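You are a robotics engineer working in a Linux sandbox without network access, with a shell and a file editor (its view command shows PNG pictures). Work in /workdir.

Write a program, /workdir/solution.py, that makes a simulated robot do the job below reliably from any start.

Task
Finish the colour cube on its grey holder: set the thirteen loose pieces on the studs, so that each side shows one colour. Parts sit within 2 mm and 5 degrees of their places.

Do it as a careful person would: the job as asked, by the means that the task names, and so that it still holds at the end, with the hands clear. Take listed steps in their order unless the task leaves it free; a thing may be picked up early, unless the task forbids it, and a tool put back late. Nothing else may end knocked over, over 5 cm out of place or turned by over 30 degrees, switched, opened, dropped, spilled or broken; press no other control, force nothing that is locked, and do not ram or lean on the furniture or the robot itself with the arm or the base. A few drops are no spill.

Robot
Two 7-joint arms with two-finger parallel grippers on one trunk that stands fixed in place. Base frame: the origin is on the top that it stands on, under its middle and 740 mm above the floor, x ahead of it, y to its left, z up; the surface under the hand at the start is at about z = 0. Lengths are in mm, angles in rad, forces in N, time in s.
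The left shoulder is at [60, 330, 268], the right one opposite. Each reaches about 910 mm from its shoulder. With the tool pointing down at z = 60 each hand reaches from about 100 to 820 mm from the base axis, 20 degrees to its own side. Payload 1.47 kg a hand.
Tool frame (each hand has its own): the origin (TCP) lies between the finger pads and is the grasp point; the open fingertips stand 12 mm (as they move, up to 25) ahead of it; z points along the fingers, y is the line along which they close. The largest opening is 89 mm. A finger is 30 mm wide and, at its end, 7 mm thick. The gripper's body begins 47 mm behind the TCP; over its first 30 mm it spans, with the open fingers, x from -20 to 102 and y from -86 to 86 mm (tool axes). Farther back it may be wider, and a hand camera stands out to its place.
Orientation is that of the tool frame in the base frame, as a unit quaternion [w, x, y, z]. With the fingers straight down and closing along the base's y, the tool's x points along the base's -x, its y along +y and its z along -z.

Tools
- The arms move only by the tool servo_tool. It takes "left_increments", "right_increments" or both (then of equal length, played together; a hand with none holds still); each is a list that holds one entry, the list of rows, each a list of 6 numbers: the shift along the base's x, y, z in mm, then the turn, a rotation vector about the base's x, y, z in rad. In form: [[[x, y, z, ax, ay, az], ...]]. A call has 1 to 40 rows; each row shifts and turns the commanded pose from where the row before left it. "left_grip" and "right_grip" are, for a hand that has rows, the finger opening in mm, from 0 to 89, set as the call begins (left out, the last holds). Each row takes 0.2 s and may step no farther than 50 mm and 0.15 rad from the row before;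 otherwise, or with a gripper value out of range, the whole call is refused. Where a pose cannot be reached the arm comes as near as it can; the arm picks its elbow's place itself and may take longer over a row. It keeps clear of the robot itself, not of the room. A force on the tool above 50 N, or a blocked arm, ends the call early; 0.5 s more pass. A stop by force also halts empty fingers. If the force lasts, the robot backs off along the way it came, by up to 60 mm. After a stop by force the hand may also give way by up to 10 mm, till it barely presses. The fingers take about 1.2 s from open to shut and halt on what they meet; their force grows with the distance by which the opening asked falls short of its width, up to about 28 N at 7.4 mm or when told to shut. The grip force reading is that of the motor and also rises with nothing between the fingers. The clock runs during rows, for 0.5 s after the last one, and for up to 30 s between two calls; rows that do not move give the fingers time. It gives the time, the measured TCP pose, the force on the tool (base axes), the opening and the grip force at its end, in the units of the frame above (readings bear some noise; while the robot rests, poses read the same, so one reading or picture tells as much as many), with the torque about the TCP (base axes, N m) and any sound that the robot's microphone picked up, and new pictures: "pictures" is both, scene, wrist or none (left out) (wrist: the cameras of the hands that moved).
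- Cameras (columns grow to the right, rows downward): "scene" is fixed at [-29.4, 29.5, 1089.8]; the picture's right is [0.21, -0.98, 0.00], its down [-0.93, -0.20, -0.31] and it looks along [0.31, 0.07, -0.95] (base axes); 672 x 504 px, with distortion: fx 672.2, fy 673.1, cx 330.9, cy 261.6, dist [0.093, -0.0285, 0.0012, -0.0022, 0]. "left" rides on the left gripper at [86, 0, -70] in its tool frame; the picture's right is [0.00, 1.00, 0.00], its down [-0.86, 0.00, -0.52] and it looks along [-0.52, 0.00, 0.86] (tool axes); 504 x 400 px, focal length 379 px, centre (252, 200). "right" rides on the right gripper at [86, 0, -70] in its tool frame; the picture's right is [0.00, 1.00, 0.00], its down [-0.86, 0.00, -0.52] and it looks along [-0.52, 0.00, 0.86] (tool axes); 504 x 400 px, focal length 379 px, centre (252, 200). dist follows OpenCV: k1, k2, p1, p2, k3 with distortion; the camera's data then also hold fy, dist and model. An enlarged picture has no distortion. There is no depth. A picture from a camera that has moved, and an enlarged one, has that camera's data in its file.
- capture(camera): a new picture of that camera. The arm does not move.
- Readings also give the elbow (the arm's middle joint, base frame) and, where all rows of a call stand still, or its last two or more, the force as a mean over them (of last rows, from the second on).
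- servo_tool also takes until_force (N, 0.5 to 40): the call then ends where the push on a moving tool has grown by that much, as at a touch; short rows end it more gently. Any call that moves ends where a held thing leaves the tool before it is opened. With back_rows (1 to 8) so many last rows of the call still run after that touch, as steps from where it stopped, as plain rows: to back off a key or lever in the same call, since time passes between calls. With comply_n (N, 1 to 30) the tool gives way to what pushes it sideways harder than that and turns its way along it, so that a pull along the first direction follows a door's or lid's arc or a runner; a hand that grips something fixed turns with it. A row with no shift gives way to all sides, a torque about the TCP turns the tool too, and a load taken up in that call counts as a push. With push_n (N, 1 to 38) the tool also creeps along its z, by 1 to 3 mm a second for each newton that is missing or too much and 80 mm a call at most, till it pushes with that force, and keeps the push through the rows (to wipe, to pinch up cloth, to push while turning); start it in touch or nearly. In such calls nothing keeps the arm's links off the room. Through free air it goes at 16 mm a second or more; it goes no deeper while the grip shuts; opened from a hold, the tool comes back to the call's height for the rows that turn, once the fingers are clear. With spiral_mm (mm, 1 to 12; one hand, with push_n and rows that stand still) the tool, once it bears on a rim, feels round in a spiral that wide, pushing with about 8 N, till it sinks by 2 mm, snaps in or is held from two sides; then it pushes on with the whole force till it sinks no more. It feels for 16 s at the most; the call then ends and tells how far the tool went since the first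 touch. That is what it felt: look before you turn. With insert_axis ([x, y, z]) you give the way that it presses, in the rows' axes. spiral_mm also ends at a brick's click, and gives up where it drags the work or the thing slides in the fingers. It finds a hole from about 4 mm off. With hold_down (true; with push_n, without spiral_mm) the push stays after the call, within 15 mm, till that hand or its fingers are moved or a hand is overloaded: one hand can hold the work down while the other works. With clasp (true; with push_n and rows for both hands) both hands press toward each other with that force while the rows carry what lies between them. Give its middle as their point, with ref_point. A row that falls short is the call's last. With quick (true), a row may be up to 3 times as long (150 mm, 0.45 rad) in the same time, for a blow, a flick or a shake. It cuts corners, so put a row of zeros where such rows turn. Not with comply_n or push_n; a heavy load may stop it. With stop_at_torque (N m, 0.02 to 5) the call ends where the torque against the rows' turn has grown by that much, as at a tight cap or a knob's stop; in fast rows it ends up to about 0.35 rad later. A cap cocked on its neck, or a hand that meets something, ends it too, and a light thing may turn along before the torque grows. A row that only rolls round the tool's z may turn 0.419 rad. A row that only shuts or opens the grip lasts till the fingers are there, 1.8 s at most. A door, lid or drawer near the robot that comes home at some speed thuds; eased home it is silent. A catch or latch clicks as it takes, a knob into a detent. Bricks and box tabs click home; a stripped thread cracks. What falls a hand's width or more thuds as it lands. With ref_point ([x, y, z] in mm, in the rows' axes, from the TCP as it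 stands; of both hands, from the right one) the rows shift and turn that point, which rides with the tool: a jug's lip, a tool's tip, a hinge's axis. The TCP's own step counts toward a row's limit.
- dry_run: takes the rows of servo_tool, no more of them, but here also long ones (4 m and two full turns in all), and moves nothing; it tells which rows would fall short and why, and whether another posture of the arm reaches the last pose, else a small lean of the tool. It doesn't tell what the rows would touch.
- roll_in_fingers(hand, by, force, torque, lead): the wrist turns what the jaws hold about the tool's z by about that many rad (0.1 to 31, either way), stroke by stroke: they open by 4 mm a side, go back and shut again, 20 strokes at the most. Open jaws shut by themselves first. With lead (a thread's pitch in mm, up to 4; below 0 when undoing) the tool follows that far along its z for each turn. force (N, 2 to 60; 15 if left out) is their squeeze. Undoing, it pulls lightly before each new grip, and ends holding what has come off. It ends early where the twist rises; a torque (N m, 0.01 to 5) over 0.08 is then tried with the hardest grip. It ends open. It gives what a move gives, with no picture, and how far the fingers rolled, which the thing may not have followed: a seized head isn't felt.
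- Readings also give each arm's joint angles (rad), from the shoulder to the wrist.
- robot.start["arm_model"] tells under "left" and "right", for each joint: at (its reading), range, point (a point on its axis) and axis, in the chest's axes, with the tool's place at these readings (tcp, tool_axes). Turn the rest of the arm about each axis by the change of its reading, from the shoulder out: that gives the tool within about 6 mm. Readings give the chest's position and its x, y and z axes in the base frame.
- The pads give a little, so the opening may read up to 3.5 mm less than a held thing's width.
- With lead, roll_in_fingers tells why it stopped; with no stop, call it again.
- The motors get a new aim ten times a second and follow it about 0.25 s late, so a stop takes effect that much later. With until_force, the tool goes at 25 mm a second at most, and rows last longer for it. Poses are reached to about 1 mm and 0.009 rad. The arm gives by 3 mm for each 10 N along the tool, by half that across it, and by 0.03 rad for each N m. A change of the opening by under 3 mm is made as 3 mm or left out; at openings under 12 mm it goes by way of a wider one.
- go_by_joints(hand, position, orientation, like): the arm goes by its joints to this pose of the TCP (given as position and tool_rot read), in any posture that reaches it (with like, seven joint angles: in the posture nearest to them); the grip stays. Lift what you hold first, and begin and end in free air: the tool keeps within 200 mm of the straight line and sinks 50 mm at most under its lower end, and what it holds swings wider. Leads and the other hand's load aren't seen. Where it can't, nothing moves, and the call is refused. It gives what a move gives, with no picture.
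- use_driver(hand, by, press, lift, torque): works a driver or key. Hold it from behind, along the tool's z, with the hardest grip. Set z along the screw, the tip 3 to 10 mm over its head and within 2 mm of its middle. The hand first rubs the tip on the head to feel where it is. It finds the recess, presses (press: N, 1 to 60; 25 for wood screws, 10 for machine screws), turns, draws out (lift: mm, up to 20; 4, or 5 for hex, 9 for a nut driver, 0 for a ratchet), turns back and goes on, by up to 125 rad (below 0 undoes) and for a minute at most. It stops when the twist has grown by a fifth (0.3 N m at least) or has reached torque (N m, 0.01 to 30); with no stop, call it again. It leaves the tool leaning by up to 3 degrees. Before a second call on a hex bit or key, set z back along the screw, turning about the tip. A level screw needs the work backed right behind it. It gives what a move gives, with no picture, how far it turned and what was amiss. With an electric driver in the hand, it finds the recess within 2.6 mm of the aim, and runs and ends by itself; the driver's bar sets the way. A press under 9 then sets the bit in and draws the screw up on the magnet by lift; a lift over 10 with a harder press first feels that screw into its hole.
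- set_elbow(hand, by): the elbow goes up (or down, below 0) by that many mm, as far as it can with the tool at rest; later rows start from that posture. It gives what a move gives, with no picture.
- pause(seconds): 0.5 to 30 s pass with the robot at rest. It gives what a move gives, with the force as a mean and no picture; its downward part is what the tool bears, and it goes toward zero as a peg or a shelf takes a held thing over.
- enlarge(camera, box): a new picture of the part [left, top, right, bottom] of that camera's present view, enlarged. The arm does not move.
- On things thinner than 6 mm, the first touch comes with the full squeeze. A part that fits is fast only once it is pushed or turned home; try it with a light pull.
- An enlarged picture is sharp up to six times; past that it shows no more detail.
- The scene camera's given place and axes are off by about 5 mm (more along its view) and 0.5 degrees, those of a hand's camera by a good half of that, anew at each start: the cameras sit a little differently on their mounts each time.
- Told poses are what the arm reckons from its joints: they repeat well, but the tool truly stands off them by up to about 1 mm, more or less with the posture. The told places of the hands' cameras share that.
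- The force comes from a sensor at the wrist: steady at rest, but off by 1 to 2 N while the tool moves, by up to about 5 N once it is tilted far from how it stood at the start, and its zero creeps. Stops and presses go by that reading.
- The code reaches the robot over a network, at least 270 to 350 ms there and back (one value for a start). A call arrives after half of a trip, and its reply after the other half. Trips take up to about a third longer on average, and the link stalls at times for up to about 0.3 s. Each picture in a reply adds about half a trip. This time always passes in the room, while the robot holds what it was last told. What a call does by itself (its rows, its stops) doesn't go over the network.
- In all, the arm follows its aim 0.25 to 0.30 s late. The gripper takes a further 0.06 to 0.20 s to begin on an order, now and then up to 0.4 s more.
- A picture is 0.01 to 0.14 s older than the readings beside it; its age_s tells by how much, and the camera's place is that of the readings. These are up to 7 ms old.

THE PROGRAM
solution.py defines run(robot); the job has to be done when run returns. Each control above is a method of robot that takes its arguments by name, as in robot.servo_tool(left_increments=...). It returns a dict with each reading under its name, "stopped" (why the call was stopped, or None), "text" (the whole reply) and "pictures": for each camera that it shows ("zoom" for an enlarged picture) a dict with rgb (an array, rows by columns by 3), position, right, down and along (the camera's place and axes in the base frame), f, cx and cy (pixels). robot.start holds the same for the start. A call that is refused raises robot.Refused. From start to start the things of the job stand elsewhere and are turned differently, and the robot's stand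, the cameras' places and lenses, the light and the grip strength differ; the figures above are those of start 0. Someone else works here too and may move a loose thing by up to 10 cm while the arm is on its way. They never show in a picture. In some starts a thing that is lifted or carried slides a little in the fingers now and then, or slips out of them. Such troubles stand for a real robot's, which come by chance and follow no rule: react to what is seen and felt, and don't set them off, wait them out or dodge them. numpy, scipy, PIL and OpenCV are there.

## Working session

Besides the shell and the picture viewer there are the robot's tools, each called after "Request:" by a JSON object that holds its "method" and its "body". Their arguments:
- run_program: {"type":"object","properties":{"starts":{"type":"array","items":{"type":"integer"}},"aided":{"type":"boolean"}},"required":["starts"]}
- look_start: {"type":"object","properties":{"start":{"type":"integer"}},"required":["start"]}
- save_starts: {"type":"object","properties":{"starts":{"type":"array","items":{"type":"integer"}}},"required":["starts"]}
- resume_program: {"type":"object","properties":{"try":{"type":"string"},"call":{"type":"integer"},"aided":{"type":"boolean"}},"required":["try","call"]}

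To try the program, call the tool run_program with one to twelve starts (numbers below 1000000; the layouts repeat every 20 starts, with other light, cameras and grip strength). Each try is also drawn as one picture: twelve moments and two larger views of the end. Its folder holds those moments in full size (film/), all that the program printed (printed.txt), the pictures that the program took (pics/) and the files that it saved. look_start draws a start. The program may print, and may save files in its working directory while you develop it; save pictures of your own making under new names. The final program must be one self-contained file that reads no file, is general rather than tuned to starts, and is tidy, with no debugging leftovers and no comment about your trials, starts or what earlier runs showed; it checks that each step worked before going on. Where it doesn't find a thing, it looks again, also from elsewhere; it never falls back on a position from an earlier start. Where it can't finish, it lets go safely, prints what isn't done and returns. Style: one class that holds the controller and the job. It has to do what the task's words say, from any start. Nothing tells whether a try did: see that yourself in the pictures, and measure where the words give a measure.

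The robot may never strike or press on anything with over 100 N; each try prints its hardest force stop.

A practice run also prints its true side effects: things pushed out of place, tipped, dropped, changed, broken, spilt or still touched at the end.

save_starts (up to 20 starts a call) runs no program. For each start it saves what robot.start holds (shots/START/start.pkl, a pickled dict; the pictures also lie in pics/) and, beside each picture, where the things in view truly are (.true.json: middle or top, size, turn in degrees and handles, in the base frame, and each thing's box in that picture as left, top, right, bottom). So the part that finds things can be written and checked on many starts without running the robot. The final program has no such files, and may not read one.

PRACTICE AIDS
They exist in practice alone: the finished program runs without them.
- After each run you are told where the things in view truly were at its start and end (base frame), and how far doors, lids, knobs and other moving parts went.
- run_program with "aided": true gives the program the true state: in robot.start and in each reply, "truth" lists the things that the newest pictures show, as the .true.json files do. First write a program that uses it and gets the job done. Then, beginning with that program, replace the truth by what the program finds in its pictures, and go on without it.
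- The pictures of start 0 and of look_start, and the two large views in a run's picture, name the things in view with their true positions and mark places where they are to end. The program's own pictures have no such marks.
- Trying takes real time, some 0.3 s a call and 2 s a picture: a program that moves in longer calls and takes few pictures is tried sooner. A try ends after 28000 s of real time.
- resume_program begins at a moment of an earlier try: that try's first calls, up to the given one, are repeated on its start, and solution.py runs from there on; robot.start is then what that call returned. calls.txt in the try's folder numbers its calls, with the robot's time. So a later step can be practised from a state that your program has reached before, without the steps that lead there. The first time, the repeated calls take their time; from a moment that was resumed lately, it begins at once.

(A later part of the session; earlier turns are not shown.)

```bash
cd /workdir; sed -n 1,480p dev/core.py
```

```text
"""Finishes the colour cube: finds the loose pieces, reads their stickers and sets each on its stud.

Lengths are in mm and angles in rad. A tool pose is [x, y, z, yaw, lean]: without lean the fingers
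point straight down, and a positive lean raises the side on which the camera rides.
A box is (centre, axes, half sizes). A cell is a place in the cube, as (x, y, layer).
"""
import itertools
from collections import Counter
from contextlib import suppress
from types import SimpleNamespace

import cv2
import numpy as np
from scipy.ndimage import maximum_filter1d
from scipy.optimize import least_squares, linear_sum_assignment
from scipy.spatial.transform import Rotation

HANDS = ("left", "right")
UP = np.array([0.0, 0.0, 1.0])
FACES = np.array([[1, 0, 0], [0, 1, 0], [-1, 0, 0], [0, -1, 0], [0, 0, 1], [0, 0, -1]], float)
TOP, BLANK = 4, 5
QUARTER = np.pi / 2
EDGES = [(a, b, np.cross(a, b)) for a, b in itertools.combinations(FACES, 2) if a @ b == 0]
CUBE_TURNS = Rotation.create_group("O").as_matrix().round()

# The kit.
HALF = np.array([12.2, 12.2, 12.5])
PITCH, DECK, STUD, HOLDER, EAR, SURROUND = 25.0, 18.0, 8.0, 54.0, 77.0, 120.0
BEVEL, STICKER, STICKER_CORNER = 1.3, 10.38, 4.0
GIVEN = [(x, y, layer) for layer in (0, 1) for x in (-1, 0, 1) for y in (-1, 0, 1) if not (layer and x and y)]
ORDER = [(1, 1, 1), (1, -1, 1), (-1, -1, 1), (-1, 1, 1), (0, 0, 2), (1, 0, 2), (-1, 0, 2), (0, 1, 2), (0, -1, 2),
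         (1, 1, 2), (1, -1, 2), (-1, -1, 2), (-1, 1, 2)]

# The hand and its moves.
TIP, WRIST = 25.0, 247.0
GRIP_DEPTH = 7.5
WIDE, READY, LET_GO, SQUEEZE = 89, 35, 27.5, 10
CARRY_HEIGHT, TRAVEL_HEIGHT, SWING_HEIGHT, SURVEY_HEIGHT = 85.0, 145.0, 225.0, 280.0
MAX_TWIST = 2.8
SWIVELS = (0.0, -0.4, 0.4, -0.8, 0.8, -1.2, 1.2)
# Leans at taking and at setting down; where they differ, the piece is rolled onto its next face.
LEANS = [(0, 0), (-0.35, -0.35), (0.35, 0.35), (-0.55, -0.55), (0.7, 0.7),
         (-0.35, 0.87), (0, 1.08), (0.87, -0.35), (0.72, -0.35)]
# Where a piece may sit in the tool's frame while it is only being moved, from the firmest grip to the most sparing.
HOLDS = np.array([[-4, 0, 22], [0, 0, 29], [-7, 0, 28], [7, 0, 28], [0, 0, 32]], float)

# Pictures. A contrast weighs the red, green and blue by which the inner side of an edge exceeds the outer.
# A shade is the logarithm of brightness, of blue against red, and of green against both.
SHADE = np.array([[1 / 3, 1 / 3, 1 / 3], [-1, 0, 1], [-0.75, 1.5, -0.75]])
BODY_CONTRAST = np.array([-0.9, 0.0, 1.6])
BRIGHTER = np.array([0.2, 0.5, 0.3])
ANY_CONTRAST = np.zeros(3)
MAP_STEP = 4.0
MAP = np.stack(np.meshgrid(np.arange(-40, 800, MAP_STEP), np.arange(-800, 800, MAP_STEP), [0.0],
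                           indexing="ij"), -1)[:, :, 0]
COARSE = np.s_[3::6, 3::6]


def turn(x=0.0, y=0.0, z=0.0):
    return Rotation.from_rotvec([x, y, z]).as_matrix()


def turn_between(first, second):
    return Rotation.from_matrix(second @ first.T).as_rotvec()


def wrap(angle):
    return (angle + np.pi) % (2 * np.pi) - np.pi


def heading(vector):
    return np.arctan2(vector[1], vector[0])


def unit(vector):
    return vector / np.linalg.norm(vector, axis=-1, keepdims=True)


def apart(first, second):
    """Horizontal distance."""
    return np.linalg.norm(np.asarray(first)[..., :2] - np.asarray(second)[..., :2], axis=-1)


def grid(radius, step, axes=np.eye(3)[:2]):
    ticks = np.arange(-int(radius / step), int(radius / step) + 1) * step
    return np.array(list(itertools.product(ticks, repeat=len(axes)))) @ axes


def tool_axes(pose):
    return turn(z=pose[3]) @ turn(y=pose[4]) @ np.diag([-1.0, 1.0, -1.0])


def at_height(pose, height):
    return np.array([pose[0], pose[1], height, pose[3], pose[4]])


def shifted(pose, offset):
    return pose + np.r_[offset, 0, 0]


def nearest_cube_turn(axes):
    return CUBE_TURNS[np.argmax((CUBE_TURNS * axes).sum((1, 2)))]


def cell_centre(origin, axes, cell):
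    return origin + axes @ (np.array(cell) * PITCH + (DECK + HALF[2]) * UP)


def stickers_of(cell):
    """The faces of a cell that lie on a coloured side of the cube."""
    return [face for face in range(5) if FACES[face] @ cell == (2 if face == TOP else 1)]


def hand_boxes(position, axes, opening):
    """The fingers, their linkage, the camera bracket and the wrist."""
    tip = np.interp(opening, [0, 20, 40, 60, 89], [24.6, 25.4, 24.4, 21.3, 12.4])
    parts = [([0, side * (opening / 2 + thick), tip - back - 40], [wide, thick, 40])
             for side in (-1, 1) for wide, thick, back in ((15, 4, 0), (16, 8, 15), (20, 21, 35))]
    parts += [([52, 0, -72], [52, 25, 25]), ([0, 0, -140], [45, 45, 63])]
    return [(position + axes @ centre, axes, np.array(half, float)) for centre, half in parts]


def box_points(boxes):
    lattice = grid(1, 0.25, np.eye(3))
    shell = lattice[np.abs(lattice).max(1) == 1]
    return np.concatenate([centre + (shell * half) @ axes.T for centre, axes, half in boxes])


def box_distance(points, boxes):
    gaps = [np.abs((points - centre) @ axes) - half for centre, axes, half in boxes]
    return np.min([np.linalg.norm(np.maximum(gap, 0), axis=-1) + np.minimum(gap.max(-1), 0) for gap in gaps], 0)


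def blocked(eye, points, boxes, length=1.0):
    """Whether the rays to the points meet a box within `length` times their own length."""
    hit = np.zeros(len(points), bool)
    for centre, axes, half in boxes:
        start, step = (eye - centre) @ axes, (points - eye) @ axes + 1e-9
        a, b = (-half - start) / step, (half - start) / step
        near, far = np.minimum(a, b).max(1), np.maximum(a, b).min(1)
        hit |= (near < far) & (near < length) & (far > 0)
    return hit


def project(view, points):
    local = (points - view.eye) @ view.axes
    return view.f * local[..., :2] / np.maximum(local[..., 2:], 1.0) + view.centre


def pixels_per_mm(view, point):
    return view.f / max((point - view.eye) @ view.axes[:, 2], 1.0)


def visible(view, points, screens=(), margin=3):
    pixels = project(view, points)
    seen = ((pixels >= margin) & (pixels <= view.size - 1 - margin)).all(-1)
    seen[seen] = ~blocked(view.eye, points[seen], screens)
    return seen


def sample(image, pixels):
    flat = pixels.reshape(-1, 2).astype(np.float32)
    padded = np.resize(flat, (len(flat) // 1024 + 1, 1024, 2))
    values = cv2.remap(image, padded, None, cv2.INTER_LINEAR, borderMode=cv2.BORDER_REPLICATE)
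    return values.reshape(-1, *image.shape[2:])[:len(flat)].reshape(*pixels.shape[:-1], *image.shape[2:])


def shade(rgb):
    return np.log(rgb + 5) @ SHADE.T


def contrast_of(colour):
    """The contrast that tells a sticker of this shade from its white rim, more by hue than by brightness."""
    step = np.expm1(np.linalg.solve(SHADE, colour))
    return unit(step - 0.8 * step.mean() - 1e-3)


def off_table(view):
    """0 where the picture shows bare wood, 1 where it shows anything else."""
    tints = shade(view.smooth)[..., 1:]
    wood = tints[(tints[..., 0] < -0.3) & (np.abs(tints[..., 1]) < 0.25)]
    if len(wood) < 100:
        return np.ones(tints.shape[:2], np.float32)
    return np.clip(np.linalg.norm(tints - np.median(wood, 0), axis=-1) / 0.2 - 1, 0, 1).astype(np.float32)


def ring_mean(values, seen, inner, outer):
    """Mean of the seen values in a ring round each map point, and the share of the ring that was seen."""
    radius = np.linalg.norm(grid(outer, MAP_STEP), axis=1)
    kernel = ((radius >= inner) & (radius <= outer)).reshape(round(len(radius) ** 0.5), -1).astype(np.float32)
    weight = cv2.filter2D(seen.astype(np.float32), -1, kernel, borderType=cv2.BORDER_CONSTANT)
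    total = cv2.filter2D(values * seen, -1, kernel, borderType=cv2.BORDER_CONSTANT)
    return total / np.maximum(weight, 0.5), weight / kernel.sum()


def opened(mask, width):
    """A part of the map without its bits that are narrower than `width`."""
    return cv2.morphologyEx(np.uint8(mask), cv2.MORPH_OPEN, np.ones((int(width / MAP_STEP),) * 2, np.uint8))


def islands(view, screens, height, radius, ring):
    """Middles of the patches of about this radius that are not wood but have wood round them, clearest first."""
    points = MAP + height * UP
    seen = visible(view, points, screens)
    thing = sample(off_table(view), project(view, points))
    core, core_seen = ring_mean(thing, seen, 0, radius)
    around, around_seen = ring_mean(thing, seen, *ring)
    score = (core - around) * (core > 0.5) * (core_seen > 0.95) * (around_seen > 0.4)
    peaks = (score > 0.3) & (score == cv2.dilate(score, np.ones((9, 9))))
    found = []
    for point in points[peaks][np.argsort(-score[peaks])]:
        if all(apart(point, other) > 1.3 * radius for other in found):
            found.append(point)
    return found


def edge_rows(*columns):
    """Edge samples; each has a point, a tangent, an outward direction and a contrast."""
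    return np.stack(np.broadcast_arrays(*columns), 1)


def placed(edges, origin, axes):
    edges = np.concatenate([np.zeros((0, 4, 3)), *edges])
    edges[:, :3] = edges[:, :3] @ axes.T
    edges[:, 0] += origin
    return edges


def face_axes(normal):
    across = np.roll(normal, 1)
    return across, np.cross(normal, across)


def body_edges(eye, centre, axes, contrast=BODY_CONTRAST, half=HALF, creases=False):
    """The outline of a bevelled block as seen from `eye`; with creases, also the near edges of its top."""
    edges = []
    for a, b, along in EDGES:
        core = (a + b) * (half - BEVEL)
        sight = (eye - centre) @ axes - core
        line = core + np.linspace(-1, 1, 9)[:, None] * along * (half - 3)
        if (sight @ a) * (sight @ b) < 0:
            out = unit(np.cross(along, sight))
            out *= np.sign(out @ (a + b))
            edges.append(edge_rows(line + BEVEL * out, along, out, contrast))
        elif creases and sight @ a > 0 and b[2] > 0:
            edges.append(edge_rows(line + BEVEL * unit(a + b), along, a, BRIGHTER))
    return placed(edges, centre, axes)


def sticker_edges(eye, centre, axes, faces, palette=None):
    """The outlines of those stickers of a piece that face `eye`."""
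    edges = []
    straight = STICKER - STICKER_CORNER
    for face in faces:
        middle = FACES[face] * (HALF + 0.1)
        if unit((eye - centre) @ axes - middle) @ FACES[face] > 0.25:
            contrast = -BRIGHTER if palette is None else contrast_of(palette[face])
            u, v = face_axes(FACES[face])
            for out, along in ((u, v), (v, -u), (-u, -v), (-v, u)):
                line = middle + STICKER * out + np.linspace(-straight, straight, 6)[:, None] * along
                corner = middle + straight * (out + along) + STICKER_CORNER * unit(out + along)
                edges += [edge_rows(line, along, out, contrast),
                          edge_rows(corner[None], unit(along - out), unit(out + along), contrast)]
    return placed(edges, centre, axes)


def clear_edges(view, edges, screens):
    """The edges that are in the picture and neither behind one of the screens nor in front of it."""
    outline = edges[:, 3].sum(1) >= 0
    backed = outline & blocked(view.eye, edges[:, 0] + edges[:, 2], screens, 9)
    return edges[visible(view, edges[:, 0], screens) & ~backed]


def cube_edges(view, cells, screens, origin, axes):
    boxes = {cell: (cell_centre(origin, axes, cell), axes, HALF + 0.4) for cell in cells}
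    parts = []
    for cell, (centre, _, _) in boxes.items():
        edges = np.concatenate([body_edges(view.eye, centre, axes),
                                sticker_edges(view.eye, centre, axes, stickers_of(cell))])
        parts.append(clear_edges(view, edges, screens + [box for other, box in boxes.items() if other != cell]))
    return np.concatenate(parts)


def edge_pixels(view, edges):
    """Where the edges lie in the picture, and their directions there: along and outward."""
    pixels = project(view, edges[:, 0])
    along = unit(project(view, edges[:, 0] + 0.1 * edges[:, 1]) - pixels)
    normal = along[:, ::-1] * [1, -1]
    outward = project(view, edges[:, 0] + 0.1 * edges[:, 2]) - pixels
    return pixels, along, normal * np.sign((normal * outward).sum(1))[:, None]


def edge_strength(step, contrast):
    return np.where(contrast.any(-1), (step * contrast).sum(-1), 0.6 * np.linalg.norm(step, axis=-1))


def search(view, model, origin, attitudes, shifts, blur):
    """The score, place and attitude of the best match of a model's edges among the given guesses."""
    span = max(0.8, blur * pixels_per_mm(view, origin))
    image = cv2.GaussianBlur(view.rgb, (0, 0), 0.7 * span)
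    best = (0.0, origin, attitudes[0])
    for axes in attitudes:
        edges = model(origin, axes)
        if len(edges) < 12:
            continue
        normal = edge_pixels(view, edges)[2] * span
        pixels = project(view, edges[:, 0] + shifts[:, None])
        inner, outer = sample(image, pixels - normal), sample(image, pixels + normal)
        score = np.tanh(4 * edge_strength(inner - outer, edges[:, 3]) / ((inner + outer).mean(-1) + 30)).mean(1)
        if score.max() > best[0]:
            best = (score.max(), origin + shifts[score.argmax()], axes)
    return best


def find_edges(view, edges, span):
    """Looks `span` mm to either side of each edge sample; gives the pixels found, their normals and which are good."""
    pixels, along, normal = edge_pixels(view, edges)
    scale = pixels_per_mm(view, edges[:, 0].mean(0))
    count = int(np.ceil(max(1.5, span * scale) * 2)) + 2
    offsets = np.arange(-count, count + 1) / 2
    line = pixels[:, None] + offsets[:, None] * normal[:, None]
    profile = np.mean([sample(view.smooth, line + k * scale * along[:, None]) for k in (-0.6, 0, 0.6)], 0)
    slope = edge_strength(profile[:, :-2] - profile[:, 2:], edges[:, None, 3])
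    peak = (slope * np.exp(-0.5 * (offsets[1:-1] / offsets[-1]) ** 2))[:, 1:-1].argmax(1) + 1
    before, top, after = (slope[np.arange(len(edges)), peak + k] for k in (-1, 0, 1))
    shift = np.clip(0.5 * (before - after) / np.minimum(before - 2 * top + after, -1e-6), -1, 1)
    good = (top > 1.0 + 0.025 * profile.mean((1, 2))) & (top >= np.maximum(before, after) - 0.1)
    return pixels + (offsets[peak + 1] + shift / 2)[:, None] * normal, normal, good


def tempered(errors):
    """Errors for a least-squares fit in which the large ones count for little."""
    return np.sign(errors) * np.sqrt(np.log1p(errors ** 2))


def refine(view, model, origin, axes, freedom, frame=np.eye(3)):
    """Fits a model to the picture's edges, free to shift and turn about as far as `freedom` in the axes of `frame`.

    Gives the share of the model's edges that the picture bears out, and the place and attitude.
    """
    def pose(x):
        return origin + frame @ (x * freedom)[:3], turn(*frame @ (x * freedom)[3:]) @ axes

    def errors(x, local, found, normal):
        place, attitude = pose(x)
        return ((project(view, local @ attitude.T + place) - found) * normal).sum(1)

    def misfit(x, tolerance, *matches):
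        return np.r_[tempered(errors(x, *matches) / tolerance), x]

    x, support = np.zeros(6), 0.0
    scale = pixels_per_mm(view, origin)
    for span in (2.0, 1.2, 0.8):
        place, attitude = pose(x)
        edges = model(place, attitude)
        if len(edges) < 12:
            return 0.0, place, attitude
        found, normal, good = find_edges(view, edges, span)
        matches = (edges[good, 0] - place) @ attitude, found[good], normal[good]
        x = least_squares(misfit, x, max_nfev=20, args=(max(0.4, 0.2 * span * scale), *matches)).x
        support = np.sum(np.abs(errors(x, *matches)) < max(0.7, 0.45 * scale)) / len(edges)
    return (support, *pose(x))


def resting_height(tilt):
    return (HALF[2] - BEVEL) * (np.cos(tilt) + abs(np.sin(tilt))) + BEVEL


def fit_loose_piece(view, centre, screens, tilts=(0.0,)):
    """Support, score, middle and axes of a piece that rests on the table near `centre`, at about one of these tilts."""
    def outline(place, axes):
        return clear_edges(view, body_edges(view.eye, place, axes), screens)

    def marks(place, axes):
        return clear_edges(view, np.concatenate([body_edges(view.eye, place, axes, creases=True),
                                                 sticker_edges(view.eye, place, axes, [TOP])]), screens)

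    fits = []
    for tilt, model in [(tilt, outline) for tilt in tilts] if any(tilts) else [(0.0, marks), (0.0, outline)]:
        attitudes = [turn(z=QUARTER * k / 12) @ turn(x=tilt) for k in range(48 if tilt else 12)]
        score, place, axes = search(view, model, np.r_[centre[:2], resting_height(tilt)], attitudes, grid(12, 1.0), 0.7)
        lean = 0.08 if tilt else 0.003
        support, place, axes = refine(view, outline, place, axes, np.array([5, 5, 0.3, lean, lean, 0.3]))
        fits.append((support * min(1, len(outline(place, axes)) / 36), score, place, axes))
        if not 0.3 < fits[-1][0] < 0.8 and not tilt:
            break
    return max(fits, key=lambda fit: fit[0])


def sticker_poses(view):
    """For each patch that is shaped like a sticker, its middle and the two attitudes in which it would look so."""
    square = STICKER * np.array([[-1, 1, 0], [1, 1, 0], [1, -1, 0], [-1, -1, 0]], float)
    intrinsics = np.array([[view.f, 0, view.centre[0]], [0, view.f, view.centre[1]], [0, 0, 1]])
    darkest, middles = view.smooth.min(-1), []
    for level in np.geomspace(220, 12, 24):
        for contour in cv2.findContours(np.uint8(darkest < level), cv2.RETR_LIST, cv2.CHAIN_APPROX_NONE)[0]:
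            moments = cv2.moments(contour)
            area = moments["m00"]
            second = np.array([[moments["mu20"], moments["mu11"]], [moments["mu11"], moments["mu02"]]])
            if not 120 < area < view.size.prod() / 8 or np.linalg.eigvalsh(second)[0] < 2 * area:
                continue
            middle = np.array([moments["m10"], moments["m01"]]) / area
            spread = np.linalg.cholesky(second / area)
            rim = np.linalg.solve(spread, (contour[:, 0] - middle).T).T @ [1, 1j]
            diagonals = np.exp(1j * (np.angle((rim ** 4).sum()) / 4 + QUARTER * np.arange(4)))
            sides = (rim[:, None] / diagonals / np.exp(0.5j * QUARTER)).real.max(1)
            if sides.std() > 0.085 or any(apart(middle, other) < 3 for other in middles):
                continue
            corners = middle + 2.49 * np.c_[diagonals.real, diagonals.imag] @ spread.T
            _, turns, places, _ = cv2.solvePnPGeneric(square, corners, intrinsics, None, flags=cv2.SOLVEPNP_IPPE_SQUARE)
            middles.append(middle)
            yield view.eye + view.axes @ places[0].ravel(), [view.axes @ turn(*angles.ravel()) for angles in turns]


def face_quality(view, centre, axes):
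    """How well each of a piece's five upper faces shows in a view, from 0 to 1."""
    return np.clip((unit(view.eye - centre) @ axes @ FACES[:5].T - 0.28) / 0.2, 0, 1)


def face_colour(view, centre, axes, face, screens):
    """The shade of a face's sticker area against that of its white rim; None where it is hidden."""
    def square(half):
        ticks = np.linspace(-6, 6, 5)[:, None]
        u, v = face_axes(FACES[face])
        local = np.concatenate([half * out + ticks * along for out, along in ((u, v), (-u, v), (v, u), (-v, u))])
        points = centre + (FACES[face] * HALF + local) @ axes.T
        return sample(view.smooth, project(view, points[visible(view, points, screens)]))

    sticker, rim = square(7.5), square(11.2)
    if min(len(sticker), len(rim)) < 10:
        return None
    return shade(np.median(sticker, 0)) - shade(np.median(rim, 0))


def colour_costs(colour, palette):
    """How badly a colour matches each of the palette's, which glare or blur may have paled."""
    strength = np.clip(palette @ colour / np.maximum((palette ** 2).sum(1), 1e-6), 0.5, 1.3)
    return np.minimum(((colour - strength[:, None] * palette) ** 2).sum(1) / (2 * 0.1 ** 2), 10.0)


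def sticker_layouts(cell):
    """Each way in which the piece for a cell can lie: its attitude, and the colour on each face."""
    layouts = {}
    for attitude in CUBE_TURNS:
        faces = (FACES @ attitude @ FACES.T).argmax(1)
        layouts.setdefault(tuple(face if face in stickers_of(cell) else BLANK for face in faces), attitude)
    return np.array(list(layouts.values())), np.array(list(layouts))


class CubeBuilder:
    """Drives both arms, keeps track of what their cameras have seen, and builds the cube."""

    def __init__(self, robot):
        self.robot = robot
        self.state = robot.start
        self.aim = {hand: self.tool(hand) for hand in HANDS}
        self.lens = {hand: self.nominal_lens(hand) for hand in HANDS}
        self.active = None
        self.grasp = None
        self.cube = {}
        self.built = list(GIVEN)
        self.pieces = []
        self.layouts = {cell: sticker_layouts(cell) for cell in ORDER}
        self.colours = [[] for _ in range(5)]
        self.free = np.zeros((2, *MAP.shape[:2]), bool)
        self.chance = np.zeros(MAP[COARSE].shape[:2])
        self.viewpoints = []
        self.lost = False
        self.tried = Counter()

    # Arms

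    def tool(self, hand):
        """The measured place and axes of a hand's tool."""
        w, x, y, z = self.state[f"{hand}_tool_rot"]
        return np.array(self.state[f"{hand}_position"], float), Rotation.from_quat([x, y, z, w]).as_matrix()

    def pose(self, hand):
        """The pose last commanded."""
        position, axes = self.aim[hand]
```

```bash
cd /workdir; sed -n 480,960p dev/core.py
```

```text
        position, axes = self.aim[hand]
        yaw = heading(axes[:, 1]) - QUARTER
        return np.r_[position, yaw, np.arcsin(np.clip(axes[2, 0], -1, 1))]

    def opening(self, hand):
        return self.state[f"{hand}_opening"]

    def shoulder(self, hand):
        return np.array(self.robot.start["arm_model"][hand]["point"][0], float)

    def wrist_offset(self, hand, pose):
        return pose[:3] - WRIST * tool_axes(pose)[:, 2] - self.shoulder(hand)

    def twist(self, hand, pose):
        """The turn of the wrist; 0 with the camera on the far side from the shoulder."""
        return wrap(pose[3] - heading(self.wrist_offset(hand, pose)) - np.pi)

    def with_twist(self, hand, pose, twist):
        return np.r_[pose[:3], heading(self.wrist_offset(hand, pose)) + np.pi + twist, pose[4]]

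    def strain(self, hand, pose):
        """How awkward a pose is for an arm: 0 where it is easy, over 1 where it is hardly possible."""
        reach = np.linalg.norm(self.wrist_offset(hand, pose)[:2])
        return max(0.0, (280 - reach) / 85, (reach - 520) / 200, (abs(self.twist(hand, pose)) - MAX_TWIST) / 0.6 + 1)

    def waypoints(self, hand, path, step, swing):
        """Poses along a path, from the present one on, turning the way that keeps the wrist off its stop."""
        path = [self.with_twist(hand, pose, self.twist(hand, pose)) for pose in [self.pose(hand), *path]]
        poses = path[:1]
        for start, end in zip(path, path[1:]):
            change = end - start
            count = int(max(np.linalg.norm(change[:3]) / step, np.abs(change[3:]).sum() / swing)) + 1
            poses += list(np.linspace(start, end, count + 1)[1:])
        return poses

    def rows(self, hand, path, step, swing):
        poses = self.waypoints(hand, path, step, swing)[1:]
        frames = [self.aim[hand]] + [(pose[:3], tool_axes(pose)) for pose in poses]
        return [[*(end[0] - start[0]).tolist(), *turn_between(start[1], end[1]).tolist()]
                for start, end in zip(frames, frames[1:])]

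    def joints(self, hand, angles):
        """For these angles, a point on each joint's axis and then the TCP; and the joints' and the tool's axes."""
        model = self.robot.start["arm_model"][hand]
        points = np.array([*model["point"], model["tcp"]], float) + self.robot.start["chest position"]
        axes = unit(np.array([*model["axis"], *model["tool_axes"]], float))
        for k in reversed(range(7)):
            joint = turn(*axes[k] * (angles[k] - model["at"][k]))
            points[k:], axes[k:] = points[k] + (points[k:] - points[k]) @ joint.T, axes[k:] @ joint.T
        return points, axes

    def jacobian(self, hand, angles):
        points, axes = self.joints(hand, angles)
        return np.c_[np.cross(axes[:7], points[7] - points[:7]), 200 * axes[:7]].T

    def forecast(self, hand, path):
        """The joint angles through which an arm follows a path."""
        postures = [np.array(self.state[f"{hand}_joint angles"])]
        for pose in self.waypoints(hand, path, 35, 0.14)[1:]:
            points, axes = self.joints(hand, postures[-1])
            error = np.r_[pose[:3] - points[7], 200 * turn_between(axes[7:].T, tool_axes(pose))]
            postures.append(postures[-1] + np.linalg.lstsq(self.jacobian(hand, postures[-1]), error, rcond=1e-2)[0])
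        return np.array(postures)

    def cramped(self, hand, angles):
        """Whether a posture is one for which the arm may put its elbow elsewhere: folded, singular or far across."""
        across = (self.joints(hand, angles)[0][4:, 1] * np.sign(self.shoulder(hand)[1])).min()
        return abs(angles[2]) > 1.85 or angles[3] > 2.98 or angles[5] < 0.36 or across < -130

    def overhang(self, hand, postures, swivels=(0.0,)):
        """How far the upper arm, the elbow's housing or the wrist goes beyond the table seen free on the left."""
        reaches = []
        for angles, swivel in itertools.product(postures, swivels):
            points, axes = self.joints(hand, angles)
            spin = turn(*swivel * unit(points[4] - points[0]))
            elbow, upper, hinge = np.array([points[3] - points[0], axes[2], axes[3]]) @ spin.T
            housing = elbow[1] + 150 * hinge[1] + 50 * np.linalg.norm(hinge[::2])
            reaches.append(max(points[0, 1] + max(housing, elbow @ upper * upper[1] + 35), points[4:7, 1].max() + 70))
        wall = MAP[0, self.free[0].sum(0) > 10, 1].max(initial=self.shoulder("left")[1])
        return max(0.0, max(reaches) - max(wall - 30, reaches[0] + 3))

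    def reachable(self, hand, path):
        """Whether an arm can follow a path, clear of its joints' stops, of singular postures and of the wall."""
        postures = self.forecast(hand, path)
        low, high = np.array(self.robot.start["arm_model"][hand]["range"]).T
        room = np.minimum(postures - low, high - postures)
        agility = np.array([np.linalg.svd(self.jacobian(hand, angles))[1][-1] for angles in postures])
        if (room < np.minimum(0.08, room[0] - 0.01)).any() or agility.min() < min(18, agility[0] - 2):
            return False
        swivels = SWIVELS if any(self.cramped(hand, angles) for angles in postures) else SWIVELS[:1]
        if self.overhang(hand, postures, swivels):
            return False
        rows = self.rows(hand, path, 150, 0.8)
        return "fall short" not in self.robot.dry_run(**{f"{hand}_increments": [rows[:40]]})["text"]

    def move(self, hand, path, grip=None, step=35, force=None):
        """Follows a path, with `force` only until a touch. Tells whether it came to the end."""
        rows = self.rows(hand, path, step, 0.14)
        options = {f"{hand}_grip": grip, "until_force": force}
        options = {name: value for name, value in options.items() if value is not None}
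        for first in range(0, len(rows), 40):
            self.state = self.robot.servo_tool(**{f"{hand}_increments": [rows[first:first + 40]]}, **options)
            if self.state["stopped"]:
                break
        return self.arrived(hand, path[-1])

    def arrived(self, hand, goal):
        there = not self.state["stopped"] and np.linalg.norm(self.tool(hand)[0] - goal[:3]) < 4
        self.aim[hand] = (goal[:3].copy(), tool_axes(goal)) if there else self.tool(hand)
        return there

    def grip(self, hand, opening):
        self.state = self.robot.servo_tool(**{f"{hand}_increments": [[[0] * 6] * 4], f"{hand}_grip": opening})

    def elbow_offset(self, hand, pose, elbow):
        """How far the elbow stands to the left of the line from shoulder to wrist."""
        return (elbow - self.shoulder(hand)) @ unit(np.cross(UP, self.wrist_offset(hand, pose)))

    def posture(self, hand, pose, offset):
        """Joint angles that reach a pose with the elbow up, at that offset."""
        def misfit(angles):
            points, axes = self.joints(hand, angles)
            return np.r_[points[7] - pose[:3], 200 * turn_between(axes[7:].T, tool_axes(pose)),
                         0.2 * (self.elbow_offset(hand, pose, points[3]) - offset), 5 * angles[2]]

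        side = -np.sign(self.shoulder(hand)[1])
        guess = [side * heading(self.wrist_offset(hand, pose)), 0, 0, 2, 0, 1, -side * self.twist(hand, pose)]
        return least_squares(misfit, guess).x

    def swing(self, hand, goal, slack=0):
        """Goes by the joints to a pose high above the table, into the most upright posture that spares the wall."""
        if self.pose(hand)[2] < SWING_HEIGHT - 5 and not self.move(hand, [at_height(self.pose(hand), SWING_HEIGHT)]):
            self.move(hand, [at_height(shifted(self.pose(hand), [100, 0, 0]), SWING_HEIGHT)])
        x, y, z, w = Rotation.from_matrix(tool_axes(goal)).as_quat().tolist()
        postures = [self.posture(hand, goal, offset) for offset in (0, -50, -95)]
        risks = [self.overhang(hand, np.linspace(self.state[f"{hand}_joint angles"], end, 12)) for end in postures]
        for best in np.argsort(risks, kind="stable")[:2]:
            if risks[best] <= slack:
                with suppress(self.robot.Refused):
                    self.state = self.robot.go_by_joints(hand=hand, position=goal[:3].tolist(),
                                                         orientation=[w, x, y, z], like=postures[best].tolist())
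                    return self.arrived(hand, goal)
        return False

    def route(self, hand, goal, hold):
        """A straight way to a pose, each stretch high enough to clear all below; with a piece at `hold`, no higher."""
        room, ladder = self.room_map(), np.arange(TRAVEL_HEIGHT if hold is None else CARRY_HEIGHT, SWING_HEIGHT, 10)

        def safe_height(pose):
            clear = (z for z in ladder if self.clearance(hand, at_height(pose, z), room, hold=hold) > 12)
            return next(clear, SWING_HEIGHT)

        poses = self.waypoints(hand, [at_height(goal, self.pose(hand)[2])], 30, 0.27)
        return [*map(at_height, poses, maximum_filter1d([*map(safe_height, poses)], 3)), goal]

    def travel(self, hand, goal, grip=None, then=(), hold=None):
        """Goes to a pose over everything on the table, provided that the poses `then` can be reached from it."""
        self.use(hand)
        path = self.route(hand, goal, hold)
        astray = hold is None and abs(self.elbow_offset(hand, self.pose(hand), self.state[f"{hand}_elbow"])) > 110
        if astray or not self.reachable(hand, [*path, *then]):
            path = [goal]
            slack = 0 if hold is None else 25
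            if not (self.swing(hand, at_height(goal, SWING_HEIGHT), slack) and self.reachable(hand, [*path, *then])):
                return False
        return self.move(hand, path, grip, 40 if hold is None else 32)

    def park(self, hand):
        rest = np.r_[self.shoulder(hand)[:2] + [300, 0], 360, np.pi, 0]
        aside = np.r_[self.shoulder(hand)[:2] * [1, 0.6] + [400, 0], 360, np.pi, 0]
        if not (self.swing(hand, rest) or self.swing(hand, aside, 45) and self.swing(hand, rest, 45)):
            raise RuntimeError(f"the {hand} arm does not reach its rest")

    def use(self, hand):
        """Gives one arm the room to work."""
        if self.active not in (None, hand):
            self.park(self.active)
        self.active = hand

    # Cameras

    def nominal_lens(self, hand):
        picture = self.robot.start["pictures"][hand]
        position, axes = self.tool(hand)
        return SimpleNamespace(eye=(picture["position"] - position) @ axes,
                               axes=axes.T @ np.array([picture["right"], picture["down"], picture["along"]]).T,
                               f=picture["f"], centre=np.array([picture["cx"], picture["cy"]]) - 0.5,
                               size=np.array(picture["rgb"].shape[1::-1]))

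    def camera(self, hand, position, axes):
        """A hand's camera for a given place and axes of its tool."""
        lens = self.lens[hand]
        return SimpleNamespace(eye=position + axes @ lens.eye, axes=axes @ lens.axes,
                               f=lens.f, centre=lens.centre, size=lens.size)

    def picture(self, hand, point=None, extent=0.0):
        """A new view; with a point, enlarged to `extent` mm round it."""
        view = self.camera(hand, *self.tool(hand))
        if point is None:
            picture = self.robot.capture(camera=hand)["pictures"][hand]
        else:
            size = view.size * np.clip(extent * pixels_per_mm(view, point) / view.size[1], 1 / 6, 0.9)
            corner = np.clip(project(view, point) - size / 2, 0, view.size - size)
            picture = self.robot.enlarge(camera=hand, box=np.r_[corner, corner + size].astype(int).tolist())
            picture = picture["pictures"]["zoom"]
        view.rgb = picture["rgb"].astype(np.float32)
        view.smooth = cv2.GaussianBlur(view.rgb, (0, 0), 0.8)
        view.f, view.centre = picture["f"], np.array([picture["cx"], picture["cy"]]) - 0.5
        view.size = np.array(view.rgb.shape[1::-1])
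        return view

    def fingers(self, hand):
        return hand_boxes(*self.tool(hand), self.opening(hand))[:6]

    def cube_boxes(self, hand, without=None):
        """The holder, the pieces on it and their bare studs."""
        origin, axes = self.cube[hand]
        boxes = [(origin, axes, np.array([HOLDER, HOLDER, DECK]))]
        for x, y, layer in set(self.built) - {without}:
            centre = cell_centre(origin, axes, (x, y, layer))
            boxes.append((centre, axes, HALF + 0.4))
            if layer < 2 and (x, y, layer + 1) not in [*self.built, without]:
                boxes.append((centre + HALF[2] * UP, axes, np.array([4.5, 4.5, STUD])))
        return boxes

    def on_holder(self, hand, centre):
        """Whether a piece that lay on the table here would have to overlap the holder or its ears."""
        origin, axes = self.cube[hand]
        boxes = [(origin, axes, np.array(half)) for half in ([HOLDER, HOLDER, 99], [HALF[0], EAR, 99])]
        return box_distance(centre[None], boxes)[0] < 7

    def overview(self, hand):
        """A view, what hides parts of it, and where it shows no wood. Notes the room above the wood as free."""
        view, screens = self.picture(hand), self.fingers(hand) + (self.cube_boxes(hand) if hand in self.cube else [])
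        thing = off_table(view)
        for free, points in zip(self.free, (MAP, MAP + 30 * UP)):
            free |= visible(view, points, screens) & (sample(thing, project(view, points)) < 0.2)
        return view, screens, thing

    def palette(self):
        """The colours of the four sides, of the top, and of a blank face."""
        return np.array([np.median(seen, 0) if seen else np.zeros(3) for seen in self.colours + [[]]])

    # The cube

    def find_cube(self):
        """The rough place and axes of the holder."""
        for hand, x, y in (("right", 400, -30), ("left", 400, 150), ("right", 400, -200), ("right", 520, -30)):
            self.use(hand)
            if not self.swing(hand, np.array([x, y, 400, np.pi, 0])):
                continue
            view, screens, _ = self.overview(hand)

            def model(origin, axes):
                deck = body_edges(view.eye, origin + DECK / 2 * UP, axes, half=np.array([HOLDER, HOLDER, DECK / 2]))
                return np.concatenate([cube_edges(view, GIVEN, screens, origin, axes), deck, deck, deck])

            yaws = [turn(z=yaw) for yaw in np.radians(np.arange(-45, 45, 3))]
            matches = [search(view, model, point - DECK * UP, yaws, grid(24, 1.5), 0.9)
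                       for point in islands(view, screens, DECK, 50, (85, 100))[:3]]
            if matches:
                _, origin, axes = max(matches, key=lambda match: match[0])
                support, origin, axes = refine(view, model, origin, axes, np.array([5, 5, 0.1, 1e-3, 1e-3, 0.1]))
                if support > 0.35:
                    return origin, axes
        raise RuntimeError("the holder was not found")

    def calibrate(self, hand, origin, axes):
        """Looks at the cube from all sides, to learn its place, its colours and how the camera sits on this hand."""
        self.cube[hand] = origin, axes
        centre = origin + 50 * UP
        nominal, sightings, poses = self.lens[hand], [], []
        for sides, height, back in (((0, 1, 2, 3), 135, 60), ((1, 3), 260, 100),
                                    ((0.5, 1.5, 2.5, 3.5), 145, 90), ((0, 2), 260, 100)):
            ring = [self.side_pose(hand, side, height, back) for side in sides]
            poses += sorted(ring, key=lambda pose: self.twist(hand, pose))
        for pose in poses:
            if len(sightings) == 6 or not self.travel(hand, pose):
                continue
            view, screens = self.picture(hand, centre, 125), self.fingers(hand)

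            def model(place, attitude):
                return cube_edges(view, GIVEN, screens, place, attitude)

            _, place, attitude = search(view, model, self.cube[hand][0], [self.cube[hand][1]], grid(11, 1.0), 0.7)
            support, place, attitude = refine(view, model, place, attitude, np.array([4, 4, 4, 0.005, 0.005, 0.05]))
            if support < 0.4:
                continue
            edges = model(place, attitude)
            found, normal, good = find_edges(view, edges, 0.8)
            sightings.append((self.tool(hand), view, (edges[good, 0] - place) @ attitude, found[good], normal[good]))
            self.adjust(hand, nominal, origin, axes, sightings)
            for side in range(4):
                if pose[2] < 140 or not self.colours[side]:
                    self.note_colour(view, place, attitude, side, screens)
        if len(sightings) < 3:
            raise RuntimeError(f"the {hand} camera does not make out the cube")

    def note_colour(self, view, origin, axes, side, screens):
        """Notes the colour of those stickers of one side of the cube that show well."""
        for cell in GIVEN:
            centre = cell_centre(origin, axes, cell)
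            if side in stickers_of(cell) and face_quality(view, centre, axes)[side] > 0.4:
                colour = face_colour(view, centre, axes, side, screens)
                self.colours[side] += [] if colour is None else [colour]

    def adjust(self, hand, nominal, origin, axes, sightings):
        """Fits the camera's mount and the cube's place to all sightings; each may be off a little by itself."""
        def unpack(x):
            lens = SimpleNamespace(**{**vars(nominal), "eye": nominal.eye + 3 * x[:3],
                                      "axes": turn(*0.006 * x[3:6]) @ nominal.axes})
            return lens, origin + [10 * x[6], 10 * x[7], 0], turn(z=0.05 * x[8]) @ axes

        def misfit(x):
            lens, place, attitude = unpack(x)
            errors = [x]
            for ((position, tool), view, local, found, normal), slack in zip(sightings, x[9:].reshape(-1, 3)):
                camera = SimpleNamespace(eye=position + tool @ lens.eye + 0.3 * slack, axes=tool @ lens.axes,
                                         f=view.f, centre=view.centre)
                error = ((project(camera, local @ attitude.T + place) - found) * normal).sum(1)
                errors.append(tempered(error / 0.7))
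            return np.concatenate(errors)

        lens, place, attitude = unpack(least_squares(misfit, np.zeros(9 + 3 * len(sightings))).x)
        self.lens[hand], self.cube[hand] = lens, (place, attitude)

    # The loose pieces

    def wanted(self):
        return [cell for cell in ORDER if cell not in self.built]

    def add_piece(self, centre, axes, perched=False):
        self.pieces.append(SimpleNamespace(centre=centre, axes=axes, perched=perched, trust=0, colours=[],
                                           wish=np.ones(5) * (not perched), tipped_cost=1 if self.lost else 8,
                                           cell=None, attitude=np.eye(3), studded=False))
        return self.pieces[-1]

    def add_perched(self, centre, axes, trust):
        """Notes a piece that doesn't lie flat on the table; if it is low, it is taken to rest on its stud."""
        rivals = [piece for piece in self.pieces if np.linalg.norm(piece.centre - centre) < 20]
        if all(piece.trust <= trust for piece in rivals):
            for piece in rivals:
                self.forget(piece)
            axes = axes @ nearest_cube_turn(axes.T) @ turn(x=np.pi * (centre[2] < 23))
            self.add_piece(centre, axes, perched=True).trust = trust

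    def forget(self, piece):
        self.pieces = [other for other in self.pieces if other is not piece]

    def expect_near(self, point, spread):
        """Notes that a piece is missing and probably lies about here."""
        near = np.exp(-0.5 * (apart(MAP[COARSE], point) / spread) ** 2)
        wide = np.exp(-0.5 * (apart(MAP[COARSE], point) / 300) ** 2)
        self.chance += 0.8 * near / near.sum() + 0.2 * wide / wide.sum()
        for viewpoint in self.viewpoints:
            viewpoint.novelty = 1.0

    def examine(self, hand, centre):
        """Takes a close look at the piece near `centre` and notes what it shows. Gives the piece, or None."""
        view, screens = self.picture(hand, centre, 66), self.fingers(hand) + self.cube_boxes(hand)
        support, score, centre, axes = fit_loose_piece(view, centre, screens)
        if self.lost and 0.15 < support < 0.75:
            tilted = fit_loose_piece(view, centre, screens, (0.3, 0.52, 0.72))
            if tilted[0] > 0.9:
                self.add_perched(*tilted[2:], trust=2)
                return None
        if score < 0.2 or support < 0.6 or self.on_holder(hand, centre):
            if self.lost:
                self.note_perched(hand, view)
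            return None
        self.pieces = [other for other in self.pieces if not (other.perched and apart(other.centre, centre) < 12)]
        piece = min(self.pieces, key=lambda other: apart(other.centre, centre), default=None)
        if piece is not None and apart(piece.centre, centre) < 20:
            axes = axes @ nearest_cube_turn(axes.T @ piece.axes)
            if apart(piece.centre, centre) > 12 or np.linalg.norm(turn_between(piece.axes, axes)) > 0.2:
                self.forget(piece)
                piece = None
        else:
            piece = None
        if piece is None:
            piece = self.add_piece(centre, axes)
        piece.centre, piece.axes, piece.trust = centre, axes, min(piece.trust + support, 2)
        self.free |= apart(MAP, centre) < 30
        screens += [(other.centre, other.axes, HALF + 1) for other in self.pieces if other is not piece]
        for face, quality in enumerate(face_quality(view, centre, axes)):
            colour = face_colour(view, centre, axes, face, screens) if quality > 0.2 else None
            if colour is not None:
                piece.colours.append((face, colour, quality))
                if face == TOP and np.linalg.norm(colour) > 0.4 and len(self.colours[TOP]) < 9:
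                    self.colours[TOP].append(colour)
        return piece

    def confirm(self, hand, piece, spread=100):
        """Whether a close look finds a piece where it was noted; if not, it counts as missing."""
        if self.examine(hand, piece.centre) is piece:
            return True
        self.forget(piece)
        self.expect_near(piece.centre, spread)
        return False

    def observe(self, hand):
        """Takes in the table from where the hand is: bare wood, pieces gone, new pieces and unread faces."""
        view, screens, thing = self.overview(hand)
        self.chance[self.covered(view, screens)] *= 0.15
        for piece in self.pieces:
            points = piece.centre + grid(8, 4)
            if visible(view, points, screens).all() and sample(thing, project(view, points)).mean() < 0.15:
                piece.trust = 0
            elif self.shows(view, piece.centre, screens):
                quality = face_quality(view, piece.centre, piece.axes)
                if piece.cell is None and quality @ piece.wish > 0.15 and self.examine(hand, piece.centre) is None:
                    piece.trust -= 0.8
                piece.wish *= 1 - 0.8 * quality
            if piece.trust <= 0:
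                self.forget(piece)
                self.expect_near(piece.centre, 100)
        for point in islands(view, screens, HALF[2], 13, (24, 34)):
            known = any(apart(point, piece.centre) < 22 for piece in self.pieces)
            if not known and self.shows(view, point, screens) and not self.on_holder(hand, point):
                support, score, centre, _ = fit_loose_piece(view, point, screens)
                piece = self.examine(hand, centre) if score > 0.17 and support > (0.15 if self.lost else 0.3) else None
                if piece is not None:
                    piece.wish *= 1 - 0.8 * face_quality(view, piece.centre, piece.axes)
        self.identify()

    @staticmethod
    def shows(view, centre, screens):
        """Whether a whole piece at `centre` is in plain view, and from steeply enough above."""
        inside = visible(view, centre + grid(9, 9, np.eye(3)), screens, 9 * pixels_per_mm(view, centre))
        return unit(view.eye - centre)[2] > 0.55 and inside.all()

    @staticmethod
    def covered(view, screens):
        points = MAP[COARSE] + HALF[2] * UP
        return visible(view, points, screens, 30) & (unit(view.eye - points)[..., 2] > 0.6)

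    def identify(self):
        """Matches the pieces to the open cells. A piece keeps cell None unless every other reading is clearly worse."""
        cells, palette = self.wanted(), self.palette()
        layout_costs = []
        for piece in self.pieces:
            piece.cell = None
            costs, weights = np.zeros((6, 6)), np.zeros((6, 1))
            for face, colour, quality in piece.colours:
                costs[face] += quality * colour_costs(colour, palette)
                weights[face] += quality
            costs = (costs - costs.min(1, keepdims=True)) / np.maximum(weights, 1)
            layout_costs.append([costs[range(6), labels].sum(1) + piece.tipped_cost * (attitudes[:, 2, 2] < 1)
                                 for attitudes, labels in map(self.layouts.get, cells)])
        if not (self.pieces and cells):
            return
        table = np.array([[costs.min() for costs in row] for row in layout_costs])
        match = linear_sum_assignment(table)
        for row, column in zip(*match):
            piece, cell, costs = self.pieces[row], cells[column], layout_costs[row][column]
            piece.attitude, piece.studded = self.layouts[cell][0][costs.argmin()], cell[2] == 1
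            without = table.copy()
            without[row, column] = np.sort(costs)[1]
            margin = without[linear_sum_assignment(without)].sum() - table[match].sum()
            if costs.min() < 8 and margin > 5 and not piece.perched:
                piece.cell = cell

    def piece_for(self, cell):
        return next((piece for piece in self.pieces if piece.cell == cell), None)

    def plan_viewpoints(self):
        """Poses from which a hand can look down on the table round the cube, and what each of them covers."""
        for hand in HANDS:
            origin = self.cube[hand][0]
            cube = (origin + 50 * UP, np.eye(3), np.full(3, 42))
            for offset, yaw in itertools.product(grid(480, 80), np.arange(8) * QUARTER / 2):
                pose = np.r_[(origin + offset)[:2], SURVEY_HEIGHT, yaw, 0]
                own_side = pose[1] * np.sign(self.shoulder(hand)[1]) > -100
                over_work = offset[0] < 250 and abs(offset[1]) < 450 and pose[0] > 170
                if own_side and over_work and self.strain(hand, pose) < 0.5:
                    view = self.camera(hand, pose[:3], tool_axes(pose))
                    covers = self.covered(view, hand_boxes(pose[:3], tool_axes(pose), WIDE)[:6] + [cube])
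                    self.viewpoints.append(SimpleNamespace(hand=hand, pose=pose, view=view, covers=covers, novelty=1.0))

    def worth(self, viewpoint):
        """What a look from here promises, for the way that it takes."""
```

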